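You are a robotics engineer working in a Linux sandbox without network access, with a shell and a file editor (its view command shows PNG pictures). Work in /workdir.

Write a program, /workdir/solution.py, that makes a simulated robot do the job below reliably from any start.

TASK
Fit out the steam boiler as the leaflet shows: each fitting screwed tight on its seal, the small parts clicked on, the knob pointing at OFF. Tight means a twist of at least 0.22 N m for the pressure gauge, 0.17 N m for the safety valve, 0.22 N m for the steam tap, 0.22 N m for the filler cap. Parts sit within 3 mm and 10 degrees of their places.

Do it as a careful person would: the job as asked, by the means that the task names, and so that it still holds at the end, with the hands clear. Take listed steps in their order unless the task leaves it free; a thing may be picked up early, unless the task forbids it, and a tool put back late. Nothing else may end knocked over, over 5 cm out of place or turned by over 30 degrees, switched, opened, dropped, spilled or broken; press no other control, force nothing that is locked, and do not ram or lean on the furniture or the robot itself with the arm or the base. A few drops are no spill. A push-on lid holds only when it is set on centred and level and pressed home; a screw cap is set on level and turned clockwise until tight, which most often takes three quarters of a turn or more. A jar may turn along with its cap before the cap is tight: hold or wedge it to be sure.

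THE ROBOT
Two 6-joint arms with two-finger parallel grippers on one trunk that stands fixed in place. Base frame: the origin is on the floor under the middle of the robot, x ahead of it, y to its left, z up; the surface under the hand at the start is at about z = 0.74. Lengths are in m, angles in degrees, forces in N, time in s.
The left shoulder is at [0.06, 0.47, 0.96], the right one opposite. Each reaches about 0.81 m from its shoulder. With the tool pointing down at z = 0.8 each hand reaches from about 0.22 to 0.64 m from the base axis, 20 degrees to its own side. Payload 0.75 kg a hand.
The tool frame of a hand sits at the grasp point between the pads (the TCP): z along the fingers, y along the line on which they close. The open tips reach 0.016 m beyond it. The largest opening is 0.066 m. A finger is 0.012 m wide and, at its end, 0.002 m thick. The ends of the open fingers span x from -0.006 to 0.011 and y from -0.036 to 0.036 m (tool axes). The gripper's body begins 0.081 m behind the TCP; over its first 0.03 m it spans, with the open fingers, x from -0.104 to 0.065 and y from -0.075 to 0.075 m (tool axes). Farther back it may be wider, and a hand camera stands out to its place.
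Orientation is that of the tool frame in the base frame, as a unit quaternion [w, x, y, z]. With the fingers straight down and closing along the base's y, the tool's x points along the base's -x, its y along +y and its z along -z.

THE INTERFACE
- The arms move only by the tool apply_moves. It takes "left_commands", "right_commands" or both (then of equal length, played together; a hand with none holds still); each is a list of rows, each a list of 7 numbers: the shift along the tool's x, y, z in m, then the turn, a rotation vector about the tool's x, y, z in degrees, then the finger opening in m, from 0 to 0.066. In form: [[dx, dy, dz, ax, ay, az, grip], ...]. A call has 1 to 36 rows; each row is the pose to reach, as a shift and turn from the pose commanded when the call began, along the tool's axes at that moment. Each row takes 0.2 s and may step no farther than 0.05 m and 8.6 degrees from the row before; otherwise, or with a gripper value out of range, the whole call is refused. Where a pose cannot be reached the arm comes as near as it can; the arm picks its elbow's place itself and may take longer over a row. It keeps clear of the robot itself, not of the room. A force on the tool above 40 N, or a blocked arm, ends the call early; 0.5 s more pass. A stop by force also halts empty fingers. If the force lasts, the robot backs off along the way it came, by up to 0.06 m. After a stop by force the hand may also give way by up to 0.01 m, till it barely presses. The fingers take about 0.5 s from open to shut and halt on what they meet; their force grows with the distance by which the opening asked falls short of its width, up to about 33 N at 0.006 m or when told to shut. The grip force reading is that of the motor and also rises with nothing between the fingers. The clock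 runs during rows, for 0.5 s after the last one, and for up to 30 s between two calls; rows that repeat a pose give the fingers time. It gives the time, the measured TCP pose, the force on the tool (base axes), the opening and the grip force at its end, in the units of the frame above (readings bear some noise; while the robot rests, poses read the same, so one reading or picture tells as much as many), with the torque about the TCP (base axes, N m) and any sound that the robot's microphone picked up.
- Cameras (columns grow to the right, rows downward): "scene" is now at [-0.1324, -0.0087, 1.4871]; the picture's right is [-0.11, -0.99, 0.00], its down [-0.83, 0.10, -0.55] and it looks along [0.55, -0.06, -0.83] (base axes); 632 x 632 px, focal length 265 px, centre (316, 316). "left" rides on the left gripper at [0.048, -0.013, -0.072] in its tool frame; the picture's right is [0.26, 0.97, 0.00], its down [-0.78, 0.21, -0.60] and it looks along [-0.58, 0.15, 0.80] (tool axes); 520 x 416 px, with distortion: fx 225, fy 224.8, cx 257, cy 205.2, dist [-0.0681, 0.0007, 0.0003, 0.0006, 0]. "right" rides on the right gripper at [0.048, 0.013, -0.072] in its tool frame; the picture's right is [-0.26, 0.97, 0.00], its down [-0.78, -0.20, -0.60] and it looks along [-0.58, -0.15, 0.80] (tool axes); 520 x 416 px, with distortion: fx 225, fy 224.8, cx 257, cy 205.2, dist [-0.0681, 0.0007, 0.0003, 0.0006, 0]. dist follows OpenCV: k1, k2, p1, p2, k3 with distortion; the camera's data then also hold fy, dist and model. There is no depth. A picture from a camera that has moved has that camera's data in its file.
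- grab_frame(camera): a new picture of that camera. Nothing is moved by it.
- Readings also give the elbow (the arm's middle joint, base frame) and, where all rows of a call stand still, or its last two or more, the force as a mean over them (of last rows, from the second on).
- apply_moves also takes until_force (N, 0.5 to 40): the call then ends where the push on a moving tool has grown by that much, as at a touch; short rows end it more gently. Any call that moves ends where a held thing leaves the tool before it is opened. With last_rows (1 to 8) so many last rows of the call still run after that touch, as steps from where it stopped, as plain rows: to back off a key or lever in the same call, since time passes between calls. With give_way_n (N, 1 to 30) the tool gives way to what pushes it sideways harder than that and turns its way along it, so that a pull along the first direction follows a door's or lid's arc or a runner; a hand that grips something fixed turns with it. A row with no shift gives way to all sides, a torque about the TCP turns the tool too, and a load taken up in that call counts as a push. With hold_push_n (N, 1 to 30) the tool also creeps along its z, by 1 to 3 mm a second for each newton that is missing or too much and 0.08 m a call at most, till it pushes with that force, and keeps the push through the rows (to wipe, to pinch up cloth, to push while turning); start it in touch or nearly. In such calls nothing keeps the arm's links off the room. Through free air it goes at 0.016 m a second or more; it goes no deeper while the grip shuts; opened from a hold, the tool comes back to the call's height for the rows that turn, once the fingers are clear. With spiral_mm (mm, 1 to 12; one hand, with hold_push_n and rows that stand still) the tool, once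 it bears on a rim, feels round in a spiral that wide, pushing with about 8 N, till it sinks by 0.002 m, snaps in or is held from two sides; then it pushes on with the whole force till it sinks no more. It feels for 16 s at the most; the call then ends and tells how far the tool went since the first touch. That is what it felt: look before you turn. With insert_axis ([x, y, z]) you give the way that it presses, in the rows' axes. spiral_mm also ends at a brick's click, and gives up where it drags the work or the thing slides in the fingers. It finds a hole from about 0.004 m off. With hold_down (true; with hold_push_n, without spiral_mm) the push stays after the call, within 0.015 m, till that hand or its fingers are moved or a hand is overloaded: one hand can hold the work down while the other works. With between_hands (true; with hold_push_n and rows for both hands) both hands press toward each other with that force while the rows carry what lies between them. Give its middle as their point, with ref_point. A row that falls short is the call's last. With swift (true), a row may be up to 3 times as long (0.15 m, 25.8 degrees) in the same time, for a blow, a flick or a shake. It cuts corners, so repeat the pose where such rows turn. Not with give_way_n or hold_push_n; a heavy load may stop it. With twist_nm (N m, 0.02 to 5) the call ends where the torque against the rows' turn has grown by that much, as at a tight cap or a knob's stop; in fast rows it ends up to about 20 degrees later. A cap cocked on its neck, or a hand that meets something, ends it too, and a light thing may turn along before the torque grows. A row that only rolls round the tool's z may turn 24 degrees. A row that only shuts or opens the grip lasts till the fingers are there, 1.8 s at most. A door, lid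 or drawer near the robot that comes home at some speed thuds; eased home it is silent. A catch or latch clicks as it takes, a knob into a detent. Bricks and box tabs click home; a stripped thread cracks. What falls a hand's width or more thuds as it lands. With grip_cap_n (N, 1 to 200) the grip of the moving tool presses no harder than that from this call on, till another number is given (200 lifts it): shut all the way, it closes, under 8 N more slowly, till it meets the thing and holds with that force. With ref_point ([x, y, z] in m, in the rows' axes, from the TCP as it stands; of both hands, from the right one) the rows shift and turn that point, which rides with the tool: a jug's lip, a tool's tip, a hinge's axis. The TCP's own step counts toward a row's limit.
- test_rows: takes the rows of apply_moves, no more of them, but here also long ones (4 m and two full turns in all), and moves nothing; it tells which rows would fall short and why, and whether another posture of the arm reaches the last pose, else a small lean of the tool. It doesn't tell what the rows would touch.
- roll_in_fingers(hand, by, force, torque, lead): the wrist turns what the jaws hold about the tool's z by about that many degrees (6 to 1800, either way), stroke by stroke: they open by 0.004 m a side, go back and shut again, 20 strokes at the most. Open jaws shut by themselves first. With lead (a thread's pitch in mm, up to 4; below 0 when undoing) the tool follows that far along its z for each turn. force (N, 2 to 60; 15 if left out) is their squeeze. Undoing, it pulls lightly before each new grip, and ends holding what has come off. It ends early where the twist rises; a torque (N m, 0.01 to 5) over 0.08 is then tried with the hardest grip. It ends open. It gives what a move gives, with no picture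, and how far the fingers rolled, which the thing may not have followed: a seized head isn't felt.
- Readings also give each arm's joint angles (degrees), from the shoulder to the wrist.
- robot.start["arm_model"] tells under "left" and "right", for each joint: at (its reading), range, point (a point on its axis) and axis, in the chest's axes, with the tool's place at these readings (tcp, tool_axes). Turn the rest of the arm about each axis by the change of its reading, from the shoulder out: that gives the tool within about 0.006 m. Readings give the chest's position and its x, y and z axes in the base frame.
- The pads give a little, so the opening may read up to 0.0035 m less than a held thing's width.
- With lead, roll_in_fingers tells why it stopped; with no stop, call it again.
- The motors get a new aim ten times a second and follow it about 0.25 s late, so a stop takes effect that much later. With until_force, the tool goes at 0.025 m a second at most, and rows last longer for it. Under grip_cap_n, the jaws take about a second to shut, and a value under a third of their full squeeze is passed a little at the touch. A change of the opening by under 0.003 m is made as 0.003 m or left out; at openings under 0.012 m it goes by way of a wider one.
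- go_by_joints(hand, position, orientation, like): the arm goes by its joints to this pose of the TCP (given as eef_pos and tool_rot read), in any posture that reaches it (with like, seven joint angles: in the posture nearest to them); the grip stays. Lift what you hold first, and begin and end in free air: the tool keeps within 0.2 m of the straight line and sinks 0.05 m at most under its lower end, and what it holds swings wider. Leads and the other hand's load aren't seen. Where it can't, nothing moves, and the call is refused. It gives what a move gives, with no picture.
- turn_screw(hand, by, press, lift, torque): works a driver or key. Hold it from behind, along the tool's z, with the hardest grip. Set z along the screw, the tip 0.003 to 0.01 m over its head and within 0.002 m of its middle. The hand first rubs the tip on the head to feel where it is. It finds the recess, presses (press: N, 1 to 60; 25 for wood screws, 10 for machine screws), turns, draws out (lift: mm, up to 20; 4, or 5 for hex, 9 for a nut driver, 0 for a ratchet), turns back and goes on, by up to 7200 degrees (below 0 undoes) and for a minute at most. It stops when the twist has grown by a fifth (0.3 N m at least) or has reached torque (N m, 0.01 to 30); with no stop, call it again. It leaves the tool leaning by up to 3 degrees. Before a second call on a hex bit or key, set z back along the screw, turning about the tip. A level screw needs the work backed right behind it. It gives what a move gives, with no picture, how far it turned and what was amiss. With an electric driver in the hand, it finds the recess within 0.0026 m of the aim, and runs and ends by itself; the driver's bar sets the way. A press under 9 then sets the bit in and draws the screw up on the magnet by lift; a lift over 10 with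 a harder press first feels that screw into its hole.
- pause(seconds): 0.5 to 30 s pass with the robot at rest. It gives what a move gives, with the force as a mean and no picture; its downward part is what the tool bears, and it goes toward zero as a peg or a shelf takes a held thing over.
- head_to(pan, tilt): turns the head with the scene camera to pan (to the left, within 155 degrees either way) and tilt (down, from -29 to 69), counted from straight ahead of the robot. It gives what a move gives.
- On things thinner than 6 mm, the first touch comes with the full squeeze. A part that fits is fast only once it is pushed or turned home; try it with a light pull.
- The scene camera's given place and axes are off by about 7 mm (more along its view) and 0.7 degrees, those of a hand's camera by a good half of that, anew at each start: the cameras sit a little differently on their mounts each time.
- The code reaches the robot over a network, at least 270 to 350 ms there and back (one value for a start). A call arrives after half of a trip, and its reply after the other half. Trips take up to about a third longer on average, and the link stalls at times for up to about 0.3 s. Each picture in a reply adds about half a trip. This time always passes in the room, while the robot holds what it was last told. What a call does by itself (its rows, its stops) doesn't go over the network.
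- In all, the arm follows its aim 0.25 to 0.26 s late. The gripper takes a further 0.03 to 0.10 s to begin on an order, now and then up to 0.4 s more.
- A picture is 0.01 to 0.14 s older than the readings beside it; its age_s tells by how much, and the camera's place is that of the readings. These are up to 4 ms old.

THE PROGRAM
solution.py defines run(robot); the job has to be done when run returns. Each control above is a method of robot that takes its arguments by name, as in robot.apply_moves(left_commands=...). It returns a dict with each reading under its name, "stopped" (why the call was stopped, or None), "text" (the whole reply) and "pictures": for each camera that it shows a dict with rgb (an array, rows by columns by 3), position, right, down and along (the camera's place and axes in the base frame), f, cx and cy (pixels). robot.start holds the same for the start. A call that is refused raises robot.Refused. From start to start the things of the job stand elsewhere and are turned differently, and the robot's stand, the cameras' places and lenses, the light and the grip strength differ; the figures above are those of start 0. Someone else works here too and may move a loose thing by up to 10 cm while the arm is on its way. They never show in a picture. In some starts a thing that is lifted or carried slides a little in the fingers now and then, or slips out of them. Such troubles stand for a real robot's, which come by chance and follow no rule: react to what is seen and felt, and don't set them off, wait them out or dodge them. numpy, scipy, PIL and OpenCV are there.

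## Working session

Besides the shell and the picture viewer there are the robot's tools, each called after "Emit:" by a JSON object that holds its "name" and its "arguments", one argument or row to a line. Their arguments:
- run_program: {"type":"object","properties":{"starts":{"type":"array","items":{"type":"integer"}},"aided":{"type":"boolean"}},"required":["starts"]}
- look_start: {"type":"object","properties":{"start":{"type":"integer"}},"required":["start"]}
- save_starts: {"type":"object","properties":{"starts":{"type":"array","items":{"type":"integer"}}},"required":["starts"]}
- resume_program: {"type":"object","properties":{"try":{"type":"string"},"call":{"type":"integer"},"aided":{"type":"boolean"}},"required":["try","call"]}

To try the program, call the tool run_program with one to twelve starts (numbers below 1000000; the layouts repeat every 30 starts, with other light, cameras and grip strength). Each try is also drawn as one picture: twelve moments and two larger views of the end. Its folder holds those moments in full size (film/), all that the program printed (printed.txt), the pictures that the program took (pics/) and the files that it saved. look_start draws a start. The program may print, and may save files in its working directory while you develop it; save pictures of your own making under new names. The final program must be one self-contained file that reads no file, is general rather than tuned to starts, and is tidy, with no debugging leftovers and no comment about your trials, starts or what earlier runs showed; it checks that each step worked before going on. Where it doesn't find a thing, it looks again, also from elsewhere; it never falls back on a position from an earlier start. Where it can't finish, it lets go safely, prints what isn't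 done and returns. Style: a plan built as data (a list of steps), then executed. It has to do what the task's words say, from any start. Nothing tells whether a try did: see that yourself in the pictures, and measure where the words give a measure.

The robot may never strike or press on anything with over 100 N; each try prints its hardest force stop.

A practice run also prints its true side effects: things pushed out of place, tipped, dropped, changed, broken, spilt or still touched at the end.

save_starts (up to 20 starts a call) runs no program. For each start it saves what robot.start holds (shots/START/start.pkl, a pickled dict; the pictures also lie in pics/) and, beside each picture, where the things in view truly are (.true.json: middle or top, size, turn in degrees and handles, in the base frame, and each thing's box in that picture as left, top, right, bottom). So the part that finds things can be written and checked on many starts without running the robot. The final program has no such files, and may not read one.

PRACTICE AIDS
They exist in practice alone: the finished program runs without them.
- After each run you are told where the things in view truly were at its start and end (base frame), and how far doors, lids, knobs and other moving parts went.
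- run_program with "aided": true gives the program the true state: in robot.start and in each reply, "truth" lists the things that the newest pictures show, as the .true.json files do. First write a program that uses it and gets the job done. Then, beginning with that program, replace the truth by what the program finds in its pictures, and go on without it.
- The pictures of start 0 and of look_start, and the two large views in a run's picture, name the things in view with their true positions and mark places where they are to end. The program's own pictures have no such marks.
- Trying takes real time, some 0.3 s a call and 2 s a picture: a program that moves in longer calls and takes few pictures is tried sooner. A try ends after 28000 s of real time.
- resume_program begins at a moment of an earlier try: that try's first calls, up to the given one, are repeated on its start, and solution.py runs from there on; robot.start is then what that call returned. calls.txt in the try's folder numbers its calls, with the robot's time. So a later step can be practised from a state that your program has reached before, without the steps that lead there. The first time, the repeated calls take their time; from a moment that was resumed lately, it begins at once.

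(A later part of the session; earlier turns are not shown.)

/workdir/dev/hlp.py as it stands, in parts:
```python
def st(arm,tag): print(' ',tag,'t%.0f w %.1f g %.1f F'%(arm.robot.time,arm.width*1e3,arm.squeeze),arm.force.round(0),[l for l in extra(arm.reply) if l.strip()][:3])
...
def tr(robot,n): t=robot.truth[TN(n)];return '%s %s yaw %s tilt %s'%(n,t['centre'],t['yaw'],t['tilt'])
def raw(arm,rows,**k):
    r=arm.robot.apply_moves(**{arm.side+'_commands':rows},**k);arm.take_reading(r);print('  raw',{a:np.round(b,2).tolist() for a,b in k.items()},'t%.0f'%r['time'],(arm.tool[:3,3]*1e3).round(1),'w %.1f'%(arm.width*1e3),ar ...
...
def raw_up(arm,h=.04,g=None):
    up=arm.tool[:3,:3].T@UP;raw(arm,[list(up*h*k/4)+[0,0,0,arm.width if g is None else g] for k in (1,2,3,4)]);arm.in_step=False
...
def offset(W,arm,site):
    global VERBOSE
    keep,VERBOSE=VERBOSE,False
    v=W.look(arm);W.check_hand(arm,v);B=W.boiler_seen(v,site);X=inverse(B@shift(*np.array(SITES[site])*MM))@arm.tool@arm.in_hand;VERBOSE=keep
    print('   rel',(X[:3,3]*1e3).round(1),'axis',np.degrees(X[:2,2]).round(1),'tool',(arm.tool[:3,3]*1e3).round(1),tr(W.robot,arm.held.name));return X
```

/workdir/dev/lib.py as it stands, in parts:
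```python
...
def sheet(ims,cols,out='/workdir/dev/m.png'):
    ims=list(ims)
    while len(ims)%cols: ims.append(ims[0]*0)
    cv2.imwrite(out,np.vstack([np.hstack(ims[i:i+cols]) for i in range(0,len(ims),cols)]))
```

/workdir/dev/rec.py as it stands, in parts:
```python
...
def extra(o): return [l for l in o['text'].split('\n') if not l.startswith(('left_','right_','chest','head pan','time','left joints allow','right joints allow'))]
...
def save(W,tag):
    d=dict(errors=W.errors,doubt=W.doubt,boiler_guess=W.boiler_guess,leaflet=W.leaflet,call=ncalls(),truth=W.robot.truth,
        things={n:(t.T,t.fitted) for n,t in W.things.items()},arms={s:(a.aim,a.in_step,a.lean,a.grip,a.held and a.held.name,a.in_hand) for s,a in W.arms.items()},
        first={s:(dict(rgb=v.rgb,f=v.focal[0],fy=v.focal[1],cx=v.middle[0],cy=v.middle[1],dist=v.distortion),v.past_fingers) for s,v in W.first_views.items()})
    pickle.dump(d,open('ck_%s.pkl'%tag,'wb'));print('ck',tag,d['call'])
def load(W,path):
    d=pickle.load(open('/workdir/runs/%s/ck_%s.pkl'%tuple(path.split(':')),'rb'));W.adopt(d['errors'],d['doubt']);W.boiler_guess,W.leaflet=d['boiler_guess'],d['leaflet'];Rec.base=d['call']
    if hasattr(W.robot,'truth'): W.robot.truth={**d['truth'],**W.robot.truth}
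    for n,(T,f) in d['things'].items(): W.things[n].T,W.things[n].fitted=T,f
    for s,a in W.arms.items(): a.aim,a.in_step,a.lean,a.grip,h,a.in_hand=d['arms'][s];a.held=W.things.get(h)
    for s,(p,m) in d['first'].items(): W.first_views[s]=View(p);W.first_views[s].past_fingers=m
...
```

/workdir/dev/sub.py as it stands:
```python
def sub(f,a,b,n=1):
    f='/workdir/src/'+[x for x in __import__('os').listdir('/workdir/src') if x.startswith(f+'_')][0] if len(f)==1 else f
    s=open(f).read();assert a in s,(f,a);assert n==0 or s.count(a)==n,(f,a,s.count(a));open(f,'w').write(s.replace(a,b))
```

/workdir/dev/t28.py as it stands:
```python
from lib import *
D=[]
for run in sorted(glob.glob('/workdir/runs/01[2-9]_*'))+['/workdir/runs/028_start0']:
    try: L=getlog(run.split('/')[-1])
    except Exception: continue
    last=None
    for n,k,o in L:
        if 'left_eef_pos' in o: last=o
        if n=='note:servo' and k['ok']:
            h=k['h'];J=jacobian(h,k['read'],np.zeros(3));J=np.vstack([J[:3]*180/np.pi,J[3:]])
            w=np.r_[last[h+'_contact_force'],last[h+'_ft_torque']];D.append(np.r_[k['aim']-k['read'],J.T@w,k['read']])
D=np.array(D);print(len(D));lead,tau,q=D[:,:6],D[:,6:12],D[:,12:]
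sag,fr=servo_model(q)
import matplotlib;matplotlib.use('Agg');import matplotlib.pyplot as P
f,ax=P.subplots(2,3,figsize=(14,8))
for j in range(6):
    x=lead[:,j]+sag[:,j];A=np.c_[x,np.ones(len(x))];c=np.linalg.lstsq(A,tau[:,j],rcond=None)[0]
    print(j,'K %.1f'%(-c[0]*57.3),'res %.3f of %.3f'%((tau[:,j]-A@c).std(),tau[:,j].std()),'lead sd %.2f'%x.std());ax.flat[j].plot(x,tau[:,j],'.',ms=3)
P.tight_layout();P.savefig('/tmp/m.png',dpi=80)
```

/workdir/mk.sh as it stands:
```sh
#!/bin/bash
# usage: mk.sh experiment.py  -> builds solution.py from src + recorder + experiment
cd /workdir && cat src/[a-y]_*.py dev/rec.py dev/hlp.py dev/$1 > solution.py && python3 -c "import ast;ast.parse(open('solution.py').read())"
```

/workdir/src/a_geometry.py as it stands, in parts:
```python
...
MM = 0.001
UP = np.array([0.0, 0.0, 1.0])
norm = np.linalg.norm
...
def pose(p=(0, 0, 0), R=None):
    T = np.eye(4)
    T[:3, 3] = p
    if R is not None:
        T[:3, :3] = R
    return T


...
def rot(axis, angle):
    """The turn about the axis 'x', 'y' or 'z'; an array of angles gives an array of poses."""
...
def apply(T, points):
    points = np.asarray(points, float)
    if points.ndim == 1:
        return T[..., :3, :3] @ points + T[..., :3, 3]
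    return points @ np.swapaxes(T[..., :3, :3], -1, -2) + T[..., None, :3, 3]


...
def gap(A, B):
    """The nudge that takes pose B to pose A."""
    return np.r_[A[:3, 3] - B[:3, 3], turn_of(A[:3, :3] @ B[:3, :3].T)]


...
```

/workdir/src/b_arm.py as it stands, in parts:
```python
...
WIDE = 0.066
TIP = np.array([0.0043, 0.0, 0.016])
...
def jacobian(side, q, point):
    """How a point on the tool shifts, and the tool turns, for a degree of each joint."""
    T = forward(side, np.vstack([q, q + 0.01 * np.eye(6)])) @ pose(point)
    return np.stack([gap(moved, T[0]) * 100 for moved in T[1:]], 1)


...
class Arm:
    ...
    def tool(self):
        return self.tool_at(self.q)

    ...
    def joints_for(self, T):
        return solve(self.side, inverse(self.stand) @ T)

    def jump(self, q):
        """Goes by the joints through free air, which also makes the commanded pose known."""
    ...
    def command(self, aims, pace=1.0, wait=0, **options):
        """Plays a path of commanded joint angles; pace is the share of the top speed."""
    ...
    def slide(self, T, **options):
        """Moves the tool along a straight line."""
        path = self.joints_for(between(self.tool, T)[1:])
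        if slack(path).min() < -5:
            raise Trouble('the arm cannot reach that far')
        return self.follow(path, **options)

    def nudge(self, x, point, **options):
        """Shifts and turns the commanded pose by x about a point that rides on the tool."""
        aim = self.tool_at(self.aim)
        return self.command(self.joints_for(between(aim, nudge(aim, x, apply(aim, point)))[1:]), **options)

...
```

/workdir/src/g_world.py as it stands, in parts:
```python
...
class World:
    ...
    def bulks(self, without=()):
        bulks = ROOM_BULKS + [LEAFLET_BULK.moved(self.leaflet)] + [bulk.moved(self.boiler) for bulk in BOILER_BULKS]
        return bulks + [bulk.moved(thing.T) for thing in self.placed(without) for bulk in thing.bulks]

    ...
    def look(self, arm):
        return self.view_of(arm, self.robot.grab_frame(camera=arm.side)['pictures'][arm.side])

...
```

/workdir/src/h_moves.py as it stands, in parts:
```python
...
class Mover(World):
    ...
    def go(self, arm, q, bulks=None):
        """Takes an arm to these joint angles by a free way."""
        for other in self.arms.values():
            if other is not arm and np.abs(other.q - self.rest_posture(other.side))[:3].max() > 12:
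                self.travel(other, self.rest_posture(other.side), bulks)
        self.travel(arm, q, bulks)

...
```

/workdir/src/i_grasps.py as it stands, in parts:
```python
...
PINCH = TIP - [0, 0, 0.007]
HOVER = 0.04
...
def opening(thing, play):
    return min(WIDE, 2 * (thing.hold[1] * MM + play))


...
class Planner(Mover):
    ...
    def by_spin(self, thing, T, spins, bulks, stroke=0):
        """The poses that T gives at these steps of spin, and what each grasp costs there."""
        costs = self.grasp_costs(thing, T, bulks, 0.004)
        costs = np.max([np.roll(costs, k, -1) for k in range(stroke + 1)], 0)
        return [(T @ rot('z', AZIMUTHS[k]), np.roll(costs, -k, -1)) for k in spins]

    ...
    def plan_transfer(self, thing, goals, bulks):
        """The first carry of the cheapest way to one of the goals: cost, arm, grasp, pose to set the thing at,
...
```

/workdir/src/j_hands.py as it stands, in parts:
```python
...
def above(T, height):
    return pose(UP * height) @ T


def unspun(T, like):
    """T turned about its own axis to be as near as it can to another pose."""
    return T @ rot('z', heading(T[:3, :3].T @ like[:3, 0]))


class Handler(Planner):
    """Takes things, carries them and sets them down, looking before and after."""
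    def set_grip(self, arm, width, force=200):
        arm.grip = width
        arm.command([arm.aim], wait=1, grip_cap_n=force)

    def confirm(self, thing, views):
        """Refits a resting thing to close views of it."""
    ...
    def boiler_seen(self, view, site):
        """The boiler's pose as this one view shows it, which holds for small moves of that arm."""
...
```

View /tmp/m.png

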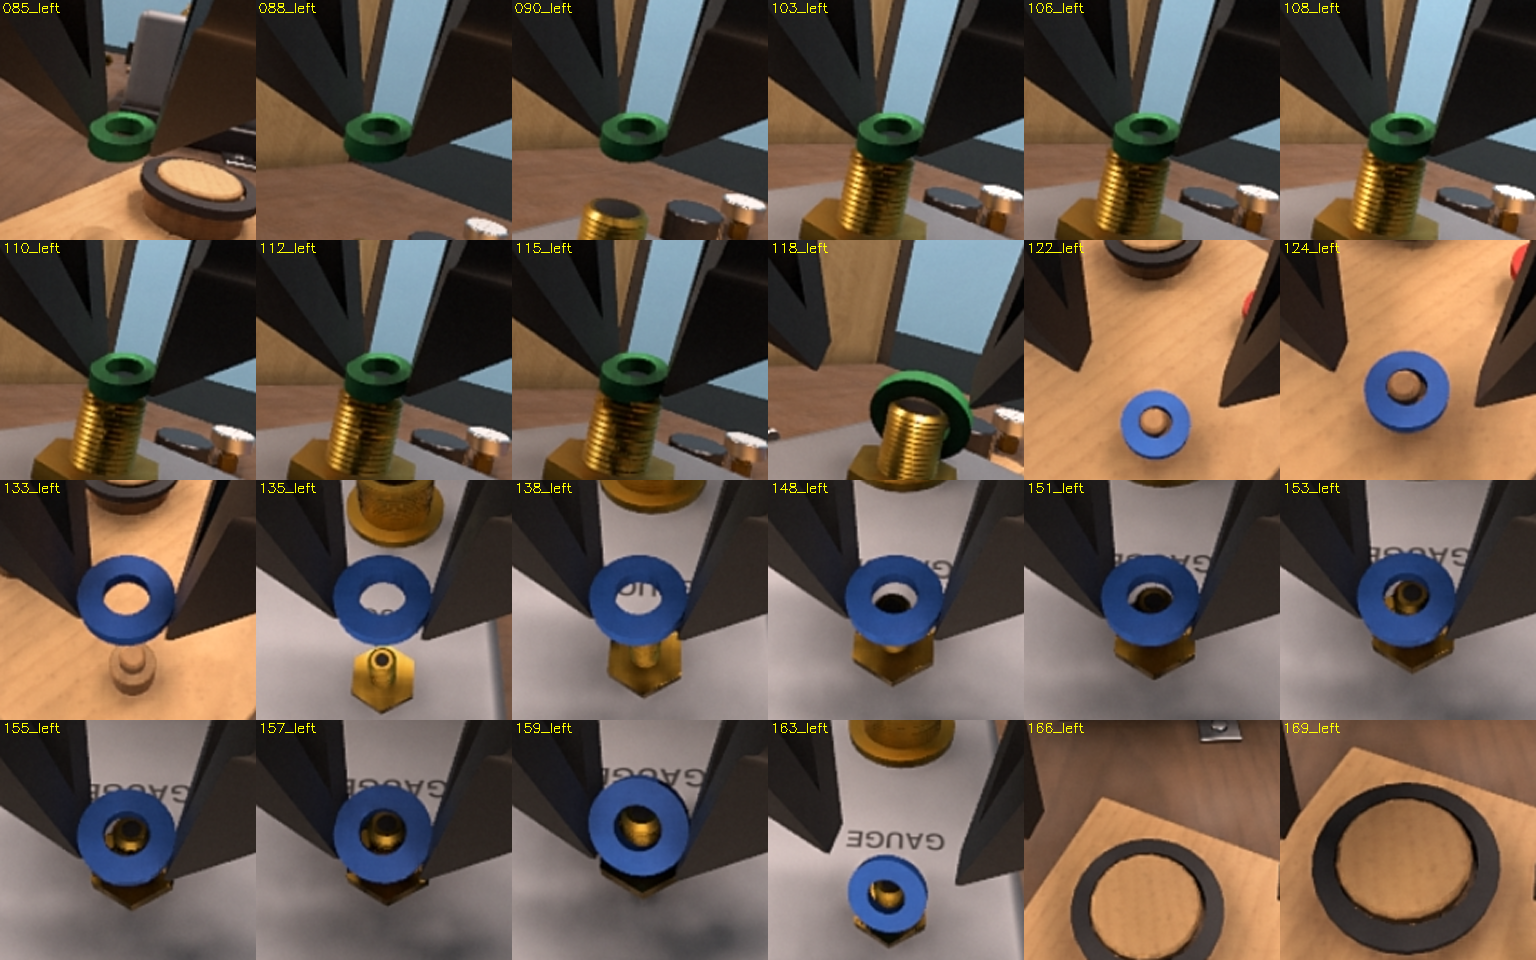

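```bash
cd /workdir/dev && cat >> lib.py <<'E'
def scatter(panels,cols=3,size=(380,260),out='/tmp/m.png'):
    ims=[]
    for title,x,y in panels:
        im=np.full((size[1],size[0],3),255,np.uint8);x,y=np.asarray(x,float),np.asarray(y,float);lo=np.array([x.min(),y.min()]);hi=np.array([x.max(),y.max()])+1e-9
        f=lambda a,b:(int(10+(a-lo[0])/(hi[0]-lo[0])*(size[0]-20)),int(size[1]-10-(b-lo[1])/(hi[1]-lo[1])*(size[1]-35)))
        cv2.line(im,f(lo[0],0),f(hi[0],0),(200,200,200));cv2.line(im,f(0,lo[1]),f(0,hi[1]),(200,200,200))
        for a,b in zip(x,y): cv2.circle(im,f(a,b),2,(160,0,0),-1)
        cv2.putText(im,'%s x[%.2f %.2f] y[%.2f %.2f]'%(title,lo[0],hi[0],lo[1],hi[1]),(3,14),0,.42,(0,0,0),1);cv2.rectangle(im,(0,0),(size[0]-1,size[1]-1),(0,0,0));ims.append(im)
    sheet(ims,cols,out)
E
python3 - <<'E'
s=open('t28.py').read()
s=s.replace("import matplotlib;matplotlib.use('Agg');import matplotlib.pyplot as P\nf,ax=P.subplots(2,3,figsize=(14,8))","pan=[]").replace("ax.flat[j].plot(x,tau[:,j],'.',ms=3)","pan.append((str(j),x,tau[:,j]))").replace("P.tight_layout();P.savefig('/tmp/m.png',dpi=80)","scatter(pan)")
open('t28.py','w').write(s)
E
python3 t28.py
```

```text
380
0 K 115.7 res 1.187 of 1.264 lead sd 0.22
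1 K 38.1 res 2.169 of 2.289 lead sd 1.10
2 K 296.1 res 2.444 of 3.981 lead sd 0.61
3 K 2.6 res 0.389 of 0.390 lead sd 0.33
4 K -86.3 res 2.628 of 2.689 lead sd 0.38
5 K 1.9 res 0.057 of 0.059 lead sd 0.42
```

View /tmp/m.png

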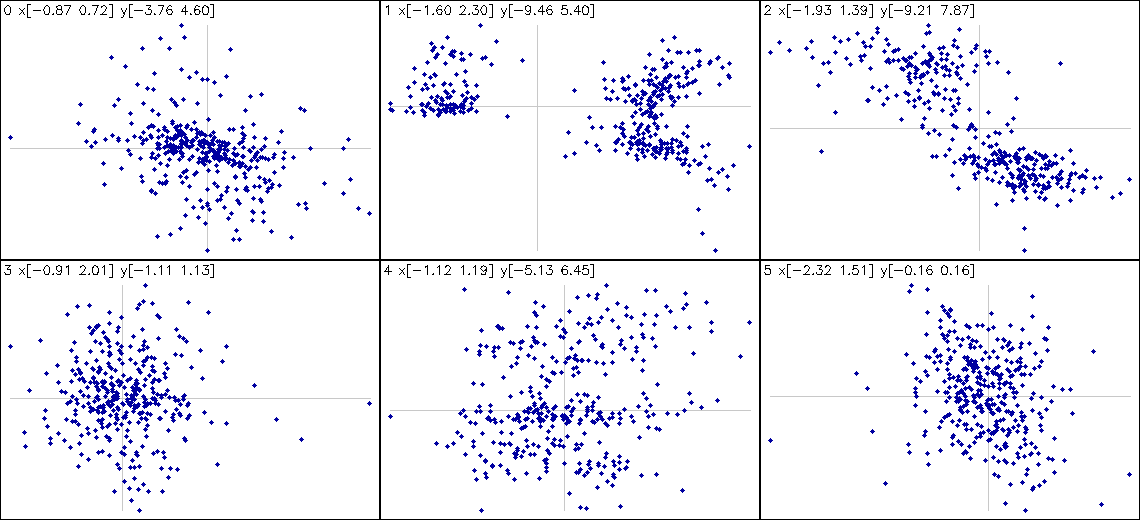

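```bash
cd /workdir/dev && cat > e13.py <<'E'
def main(robot):
    W=Handler(robot);load(W,'028_start0:blue');arm=W.arms['left'];site='GAUGE'
    for i in range(25):
        X=offset(W,arm,site);e=-X[:3,3]
        if norm(e[:2])<.3*MM and X[2,3]>.0215: break
        if X[2,3]<.0232: W.slide(arm,above(arm.tool,.008),.1);continue
        arm.nudge([.7*e[0],.7*e[1],-.0005,0,0,0],TIP)
    raw(arm,[[0,0,0,0,0,0,.032]]*3);W.look(arm);print(tr(robot,'blue seal'))
E
cd .. && ./mk.sh e13.py
```

```text
(no output)
```

Emit:
{"name": "resume_program", "arguments": {
  "try": "028_start0",
  "call": 120,
  "aided": true
}}

```text
start 0: the program ran to its end; ended at 282 s after 52 calls; force stops 0; side effects: none; picture: runs/030_start0/film.png
truly, at the start (base frame, m): blue seal middle [0.454, 0.379, 0.764], turned -118.0 degrees; red seal middle [0.421, 0.317, 0.764], turned -118.0 degrees; green seal middle [0.52, 0.344, 0.764], turned -118.0 degrees; black seal middle [0.487, 0.282, 0.764], turned -118.0 degrees; strainer middle [0.291, 0.23, 0.759], turned 105.0 degrees; pressure gauge middle [0.568, -0.437, 0.762], turned 49.0 degrees; safety valve middle [0.642, -0.297, 0.753], turned 118.0 degrees; steam tap middle [0.306, -0.402, 0.751], turned 27.0 degrees; filler cap middle [0.57, -0.311, 0.773], turned 96.0 degrees; red handwheel middle [0.374, -0.261, 0.748], turned -95.0 degrees; green lamp lens middle [0.317, -0.006, 0.748], turned -40.0 degrees; heat knob middle [0.69, -0.181, 0.75], turned -176.0 degrees; blue outlet stopper middle [0.388, -0.465, 0.75], turned -123.0 degrees; stopper stand middle [0.305, -0.205, 0.75], turned -90.0 degrees; seal board middle [0.473, 0.329, 0.754], turned -118.0 degrees
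truly, at the end (base frame, m): blue seal middle [0.495, 0.106, 0.864], turned 137.0 degrees; red seal middle [0.42, 0.315, 0.764], turned -116.0 degrees; black seal middle [0.487, 0.282, 0.764], turned -116.0 degrees; strainer middle [0.291, 0.23, 0.759], turned 105.0 degrees; pressure gauge middle [0.568, -0.437, 0.762], turned 49.0 degrees; safety valve middle [0.642, -0.297, 0.753], turned 118.0 degrees; steam tap middle [0.306, -0.402, 0.751], turned 27.0 degrees; filler cap middle [0.57, -0.311, 0.773], turned 96.0 degrees; red handwheel middle [0.374, -0.261, 0.748], turned -95.0 degrees; red lamp lens middle [0.598, 0.043, 0.748], turned 179.0 degrees; green lamp lens middle [0.317, -0.006, 0.748], turned -40.0 degrees; heat knob middle [0.69, -0.181, 0.75], turned -176.0 degrees; blue outlet stopper middle [0.388, -0.465, 0.75], turned -123.0 degrees; seal board middle [0.472, 0.329, 0.754], turned -116.0 degrees; leaflet middle [0.787, 0.07, 0.873], turned -85.0 degrees; stopper stand middle [0.305, -0.205, 0.75], turned -90.0 degrees
28. ] axis [-1.2  0.1] tool [489.  105.5 876.5] blue seal [0.496, 0.105, 0.87] yaw 136.0 tilt 2
   rel [ 0.9 -0.5 27.9] axis [-1.2  0.1] tool [489.  105.5 876.5] blue seal [0.496, 0.105, 0.87] yaw 136.0 tilt 2
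   rel [ 0.1 -0.6 26.2] axis [-1.2  0.1] tool [488.4 105.6 874.7] blue seal [0.495, 0.105, 0.868] yaw 136.0 tilt 2
   rel [-0.7  0.1 23.8] axis [-1.1 -0. ] tool [487.8 105.8 872.9] blue seal [0.494, 0.105, 0.866] yaw 136.0 tilt 2
   rel [-0.8  0.2 23.6] axis [-1.1 -0.1] tool [487.5 106.1 871.9] blue seal [0.494, 0.105, 0.866] yaw 136.0 tilt 2
   rel [-0.8  0.2 23.6] axis [-1.1 -0. ] tool [487.5 106.2 871.8] blue seal [0.494, 0.105, 0.866] yaw 136.0 tilt 2
   rel [-0.8  0.2 23.6] axis [-1.1  0.2] tool [487.5 106.2 871.8] blue seal [0.494, 0.105, 0.866] yaw 137.0 tilt 2
   rel [-0.4 -0.2 24.2] axis [-1.2  0.2] tool [487.8 105.9 872.4] blue seal [0.494, 0.105, 0.866] yaw 137.0 tilt 2
   rel [-0.4 -0.2 24.2] axis [-1.1  0.1] tool [487.8 105.9 872.4] blue seal [0.494, 0.105, 0.866] yaw 137.0 tilt 2
   rel [-0.5 -0.2 24.1] axis [-1.2  0.1] tool [487.8 105.8 872.4] blue seal [0.494, 0.105, 0.866] yaw 137.0 tilt 2
   rel [-0.4 -0.2 24.2] axis [-1.2  0.3] tool [487.8 105.8 872.4] blue seal [0.494, 0.105, 0.866] yaw 137.0 tilt 2
   rel [ 0.1 -0.6 24.2] axis [-1.3  0.3] tool [488.1 105.6 872.5] blue seal [0.495, 0.105, 0.866] yaw 137.0 tilt 2
   rel [ 0.1 -0.6 24.2] axis [-1.3  0.4] tool [488.2 105.6 872.5] blue seal [0.495, 0.105, 0.866] yaw 137.0 tilt 2
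   rel [ 0.1 -0.5 24.2] axis [-1.1  0.5] tool [488.2 105.6 872.5] blue seal [0.495, 0.105, 0.866] yaw 137.0 tilt 2
   rel [ 0.3 -0.6 23.6] axis [-1.2  0.2] tool [488.4 105.5 872. ] blue seal [0.495, 0.105, 0.866] yaw 137.0 tilt 2
   rel [ 1.1 -0.8 22.9] axis [-1.7  0.6] tool [489.2 105.4 871.3] blue seal [0.496, 0.105, 0.865] yaw 137.0 tilt 2
   rel [ 1.3 -1.4 29. ] axis [-1.3  0.4] tool [489.6 104.8 877.4] blue seal [0.496, 0.104, 0.871] yaw 137.0 tilt 2
   rel [ 0.7 -0.9 28. ] axis [-0.7  0.1] tool [489.1 105.5 876.7] blue seal [0.496, 0.104, 0.87] yaw 137.0 tilt 2
   rel [ 0.6 -0.9 28. ] axis [-0.7 -0.1] tool [489.1 105.6 876.8] blue seal [0.496, 0.104, 0.87] yaw 137.0 tilt 2
   rel [-0.5  0.2 26. ] axis [-1.2  0.1] tool [487.8 106.1 874.4] blue seal [0.494, 0.105, 0.868] yaw 137.0 tilt 2
   rel [-0.2  0.5 26. ] axis [-1.1  0.2] tool [488.  106.5 874.4] blue seal [0.495, 0.106, 0.868] yaw 137.0 tilt 2
  raw {} t282 [488.2 106.4 874.4] w 31.8 [ 6. -6. -5.] []
blue seal [0.495, 0.106, 0.864] yaw 137.0 tilt 2
```

```bash
cd /workdir/dev && python3 - <<'E'
from sub import sub
sub('b',"WIDE = 0.066\n","STIFFNESS = np.array([120, 290, 290, 58, 130, 20.0])  # N m per radian\nWIDE = 0.066\n")
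sub('b',"""    def home_in(self""","""    def yielding(self, point, force):
        \"\"\"The degrees by which the joints' aims must lead for a point on the tool to push with this force.\"\"\"
        return np.degrees(np.degrees(jacobian(self.side, self.q, point)[:3]).T @ force / STIFFNESS)

    def home_in(self""")
E
cat > e13.py <<'E'
def main(robot):
    W=Handler(robot);load(W,'028_start0:blue');arm=W.arms['left'];site='GAUGE';th=arm.held;arm.held=None
    raw_up(arm,.04,.032);arm.grip=.014;arm.jump(arm.q);R=unspun(rot('y',180),arm.tool)[:3,:3]
    tgt=lambda B:pose(apply(B,[.056,.1,.026]),R)@pose(-TIP)
    W.slide(arm,above(tgt(W.boiler),.03))
    for h in (.016,.008):
        target=tgt(W.boiler_seen(W.look(arm),site));W.slide(arm,above(target,h),.1)
    arm.home_in(target,TIP);W.look(arm);base=arm.aim.copy();save(W,'over')
    for f in (2,5,8,11,14,17,20,24,28,32):
        arm.command([base+arm.yielding(TIP,-UP*f)],pace=.2,wait=1);W.look(arm);print(f,(gap(arm.tool@pose(TIP),target@pose(TIP))*[1e3,1e3,1e3,1,1,1]).round(1),arm.force.round(),tr(robot,'blue seal'),extra(arm.reply))
        if robot.truth['blue seal']['centre'][2]<0.849: break
    W.slide(arm,above(target,.05));W.look(arm);print(tr(robot,'blue seal'))
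E
cd .. && ./mk.sh e13.py
```

```text
(no output)
```

Emit:
{"name": "resume_program", "arguments": {
  "try": "030_start0",
  "call": 172,
  "aided": true
}}

```text
start 0: the program ran to its end; ended at 318 s after 35 calls; force stops 0; side effects: none; picture: runs/031_start0/film.png
truly, at the start (base frame, m): blue seal middle [0.454, 0.379, 0.764], turned -118.0 degrees; red seal middle [0.421, 0.317, 0.764], turned -118.0 degrees; green seal middle [0.52, 0.344, 0.764], turned -118.0 degrees; black seal middle [0.487, 0.282, 0.764], turned -118.0 degrees; strainer middle [0.291, 0.23, 0.759], turned 105.0 degrees; pressure gauge middle [0.568, -0.437, 0.762], turned 49.0 degrees; safety valve middle [0.642, -0.297, 0.753], turned 118.0 degrees; steam tap middle [0.306, -0.402, 0.751], turned 27.0 degrees; filler cap middle [0.57, -0.311, 0.773], turned 96.0 degrees; red handwheel middle [0.374, -0.261, 0.748], turned -95.0 degrees; green lamp lens middle [0.317, -0.006, 0.748], turned -40.0 degrees; heat knob middle [0.69, -0.181, 0.75], turned -176.0 degrees; blue outlet stopper middle [0.388, -0.465, 0.75], turned -123.0 degrees; stopper stand middle [0.305, -0.205, 0.75], turned -90.0 degrees; seal board middle [0.473, 0.329, 0.754], turned -118.0 degrees
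truly, at the end (base frame, m): blue seal middle [0.494, 0.106, 0.847], turned 136.0 degrees; red seal middle [0.42, 0.315, 0.764], turned -116.0 degrees; black seal middle [0.487, 0.282, 0.764], turned -116.0 degrees; strainer middle [0.291, 0.23, 0.759], turned 105.0 degrees; pressure gauge middle [0.568, -0.437, 0.762], turned 49.0 degrees; safety valve middle [0.642, -0.297, 0.753], turned 118.0 degrees; steam tap middle [0.306, -0.402, 0.751], turned 27.0 degrees; filler cap middle [0.57, -0.311, 0.773], turned 96.0 degrees; red handwheel middle [0.374, -0.261, 0.748], turned -95.0 degrees; red lamp lens middle [0.598, 0.043, 0.748], turned 179.0 degrees; green lamp lens middle [0.317, -0.006, 0.748], turned -40.0 degrees; heat knob middle [0.69, -0.181, 0.75], turned -176.0 degrees; blue outlet stopper middle [0.388, -0.465, 0.75], turned -123.0 degrees; seal board middle [0.472, 0.329, 0.754], turned -116.0 degrees; leaflet middle [0.787, 0.07, 0.873], turned -85.0 degrees; stopper stand middle [0.305, -0.205, 0.75], turned -90.0 degrees
  raw {} t284 [487.7 108.9 909.4] w 31.8 [-2.  2. -8.] []
 #1 boiler 0.61 [ 0.7 -0.2 -0.7 -0.1  0.   0. ]
 #2 boiler 0.59 [ 0.8 -0.2 -0.9  0.   0.1  0. ]
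ck over 133
2 [ 0.6 -1.2  0.8 -0.3 -0.2 -0. ] [ 6. -3.  4.] blue seal [0.495, 0.106, 0.864] yaw 137.0 tilt 2 []
5 [-0.2 -0.9 -1.5 -0.1 -0.1  0.1] [11. -8.  8.] blue seal [0.495, 0.106, 0.863] yaw 137.0 tilt 0 []
8 [-0.3 -0.8 -1.7 -0.1  0.   0.1] [-4.  4.  4.] blue seal [0.495, 0.106, 0.863] yaw 137.0 tilt 0 []
11 [-0.4 -0.8 -2.  -0.1  0.   0.1] [ 6. -5.  9.] blue seal [0.495, 0.106, 0.862] yaw 137.0 tilt 0 []
14 [-0.9 -0.3 -3.5  0.   0.2 -0. ] [-12.  10.   7.] blue seal [0.494, 0.106, 0.861] yaw 137.0 tilt 0 []
17 [-1.  -0.4 -3.9  0.   0.2 -0. ] [ 2. -1. 12.] blue seal [0.494, 0.106, 0.861] yaw 137.0 tilt 0 []
20 [-0.8 -0.2 -5.8  0.1  0.3  0.1] [-11.  10.   8.] blue seal [0.494, 0.106, 0.859] yaw 137.0 tilt 0 []
24 [-0.7 -0.1 -6.8  0.1  0.3  0.1] [12. -8. 17.] blue seal [0.494, 0.106, 0.858] yaw 137.0 tilt 0 []
28 [ -2.1   0.7 -12.9   0.6   1.    0.1] [ 15. -12.  16.] blue seal [0.494, 0.106, 0.852] yaw 137.0 tilt 1 []
32 [ -2.9   1.3 -17.3   0.8   1.2   0. ] [ 1.  1. 13.] blue seal [0.494, 0.106, 0.847] yaw 136.0 tilt 0 []
blue seal [0.494, 0.106, 0.847] yaw 136.0 tilt 0
```

```bash
cd /workdir/dev && cat > e13.py <<'E'
def main(robot):
    global VERBOSE
    VERBOSE=False
    W=Handler(robot);load(W,'013_start0:survey');arm=W.arms['left']
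    for n,w in (('black seal',48.3),('green seal',27.9)):
        th=W.things[n];g=W.by_spin(th,above(th.T,.05),[0],[]);cost,arm,grasp,place,final=W.plan_transfer(th,g,W.bulks([th]))
        planned, views = th.T, []
        arm.grip = opening(th, 0.007);W.go(arm, arm.joints_for(above(planned @ grasp, HOVER)))
        for height in (0.016, 0.008):
            views.append(W.look(arm));W.confirm(th, views);target = unspun(th.T, planned) @ grasp;W.slide(arm, above(target, height), 0.1)
        arm.home_in(target, PINCH, 0.8 * MM);W.look(arm);W.set_grip(arm,w*MM);W.look(arm);T=arm.tool;st(arm,'gripped')
        ok=arm.slide(above(T,.05),pace=.12);W.look(arm);st(arm,tr(robot,n))
        if not ok: arm.in_step=False;continue
        ok=arm.slide(above(T,.15),pace=.9) and arm.slide(pose([-.1,0,.15])@T,pace=.9) and arm.slide(above(T,.05),pace=.9);W.look(arm);st(arm,tr(robot,n))
        for k in (3,6):
            W.set_grip(arm,(w-k)*MM);W.look(arm);st(arm,tr(robot,n))
        arm.slide(pose([-.12,0.1,.05])@T);arm.slide(pose([-.12,0.1,-.012])@T);W.set_grip(arm,WIDE);arm.slide(pose([-.12,0.1,.05])@T);print(tr(robot,n))
E
cd .. && ./mk.sh e13.py
```

```text
(no output)
```

Emit:
{"name": "resume_program", "arguments": {
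  "try": "013_start0",
  "call": 52,
  "aided": true
}}

```text
start 0: the program ran to its end; ended at 177 s after 29 calls; force stops 0; side effects: none; picture: runs/032_start0/film.png
truly, at the start (base frame, m): blue seal middle [0.454, 0.379, 0.764], turned -118.0 degrees; red seal middle [0.421, 0.317, 0.764], turned -118.0 degrees; green seal middle [0.52, 0.344, 0.764], turned -118.0 degrees; black seal middle [0.487, 0.282, 0.764], turned -118.0 degrees; strainer middle [0.291, 0.23, 0.759], turned 105.0 degrees; pressure gauge middle [0.568, -0.437, 0.762], turned 49.0 degrees; safety valve middle [0.642, -0.297, 0.753], turned 118.0 degrees; steam tap middle [0.306, -0.402, 0.751], turned 27.0 degrees; filler cap middle [0.57, -0.311, 0.773], turned 96.0 degrees; red handwheel middle [0.374, -0.261, 0.748], turned -95.0 degrees; green lamp lens middle [0.317, -0.006, 0.748], turned -40.0 degrees; heat knob middle [0.69, -0.181, 0.75], turned -176.0 degrees; blue outlet stopper middle [0.388, -0.465, 0.75], turned -123.0 degrees; stopper stand middle [0.305, -0.205, 0.75], turned -90.0 degrees; seal board middle [0.473, 0.329, 0.754], turned -118.0 degrees
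truly, at the end (base frame, m): blue seal middle [0.452, 0.38, 0.764], turned -118.0 degrees; red seal middle [0.42, 0.318, 0.764], turned -118.0 degrees; green seal middle [0.519, 0.345, 0.764], turned -130.0 degrees; black seal middle [0.486, 0.283, 0.764], turned -120.0 degrees; strainer middle [0.291, 0.23, 0.759], turned 105.0 degrees; pressure gauge middle [0.568, -0.437, 0.762], turned 49.0 degrees; safety valve middle [0.642, -0.297, 0.753], turned 118.0 degrees; steam tap middle [0.306, -0.402, 0.751], turned 27.0 degrees; filler cap middle [0.57, -0.311, 0.773], turned 96.0 degrees; red handwheel middle [0.374, -0.261, 0.748], turned -95.0 degrees; red lamp lens middle [0.598, 0.043, 0.748], turned 179.0 degrees; green lamp lens middle [0.317, -0.006, 0.748], turned -40.0 degrees; heat knob middle [0.69, -0.181, 0.75], turned -176.0 degrees; blue outlet stopper middle [0.388, -0.465, 0.75], turned -123.0 degrees; seal board middle [0.471, 0.33, 0.754], turned -118.0 degrees; stopper stand middle [0.305, -0.205, 0.75], turned -90.0 degrees
  gripped t154 w 50.0 g 7.1 F [-8.  4.  3.] []
!! apply_moves 157.3 stopped in row 8 (left hand): the held thing left the tool; the commanded pose is now the measured one ['stopped in row 8 (left hand): the held thing left the tool; the commanded pose is now the measured one']
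  black seal [0.487, 0.282, 0.77] yaw -118.0 tilt 0 t157 w 48.3 g 1.1 F [ 7. -3.  0.] ['stopped in row 8 (left hand): the held thing left the tool; the commanded pose is now the measured one']
  gripped t173 w 29.4 g 8.9 F [ 7. -2.  7.] []
!! apply_moves 176.1 stopped in row 8 (left hand): the held thing left the tool; the commanded pose is now the measured one ['stopped in row 8 (left hand): the held thing left the tool; the commanded pose is now the measured one']
  green seal [0.519, 0.345, 0.764] yaw -130.0 tilt 0 t176 w 27.6 g 0.1 F [ 5. -0.  1.] ['stopped in row 8 (left hand): the held thing left the tool; the commanded pose is now the measured one']
```

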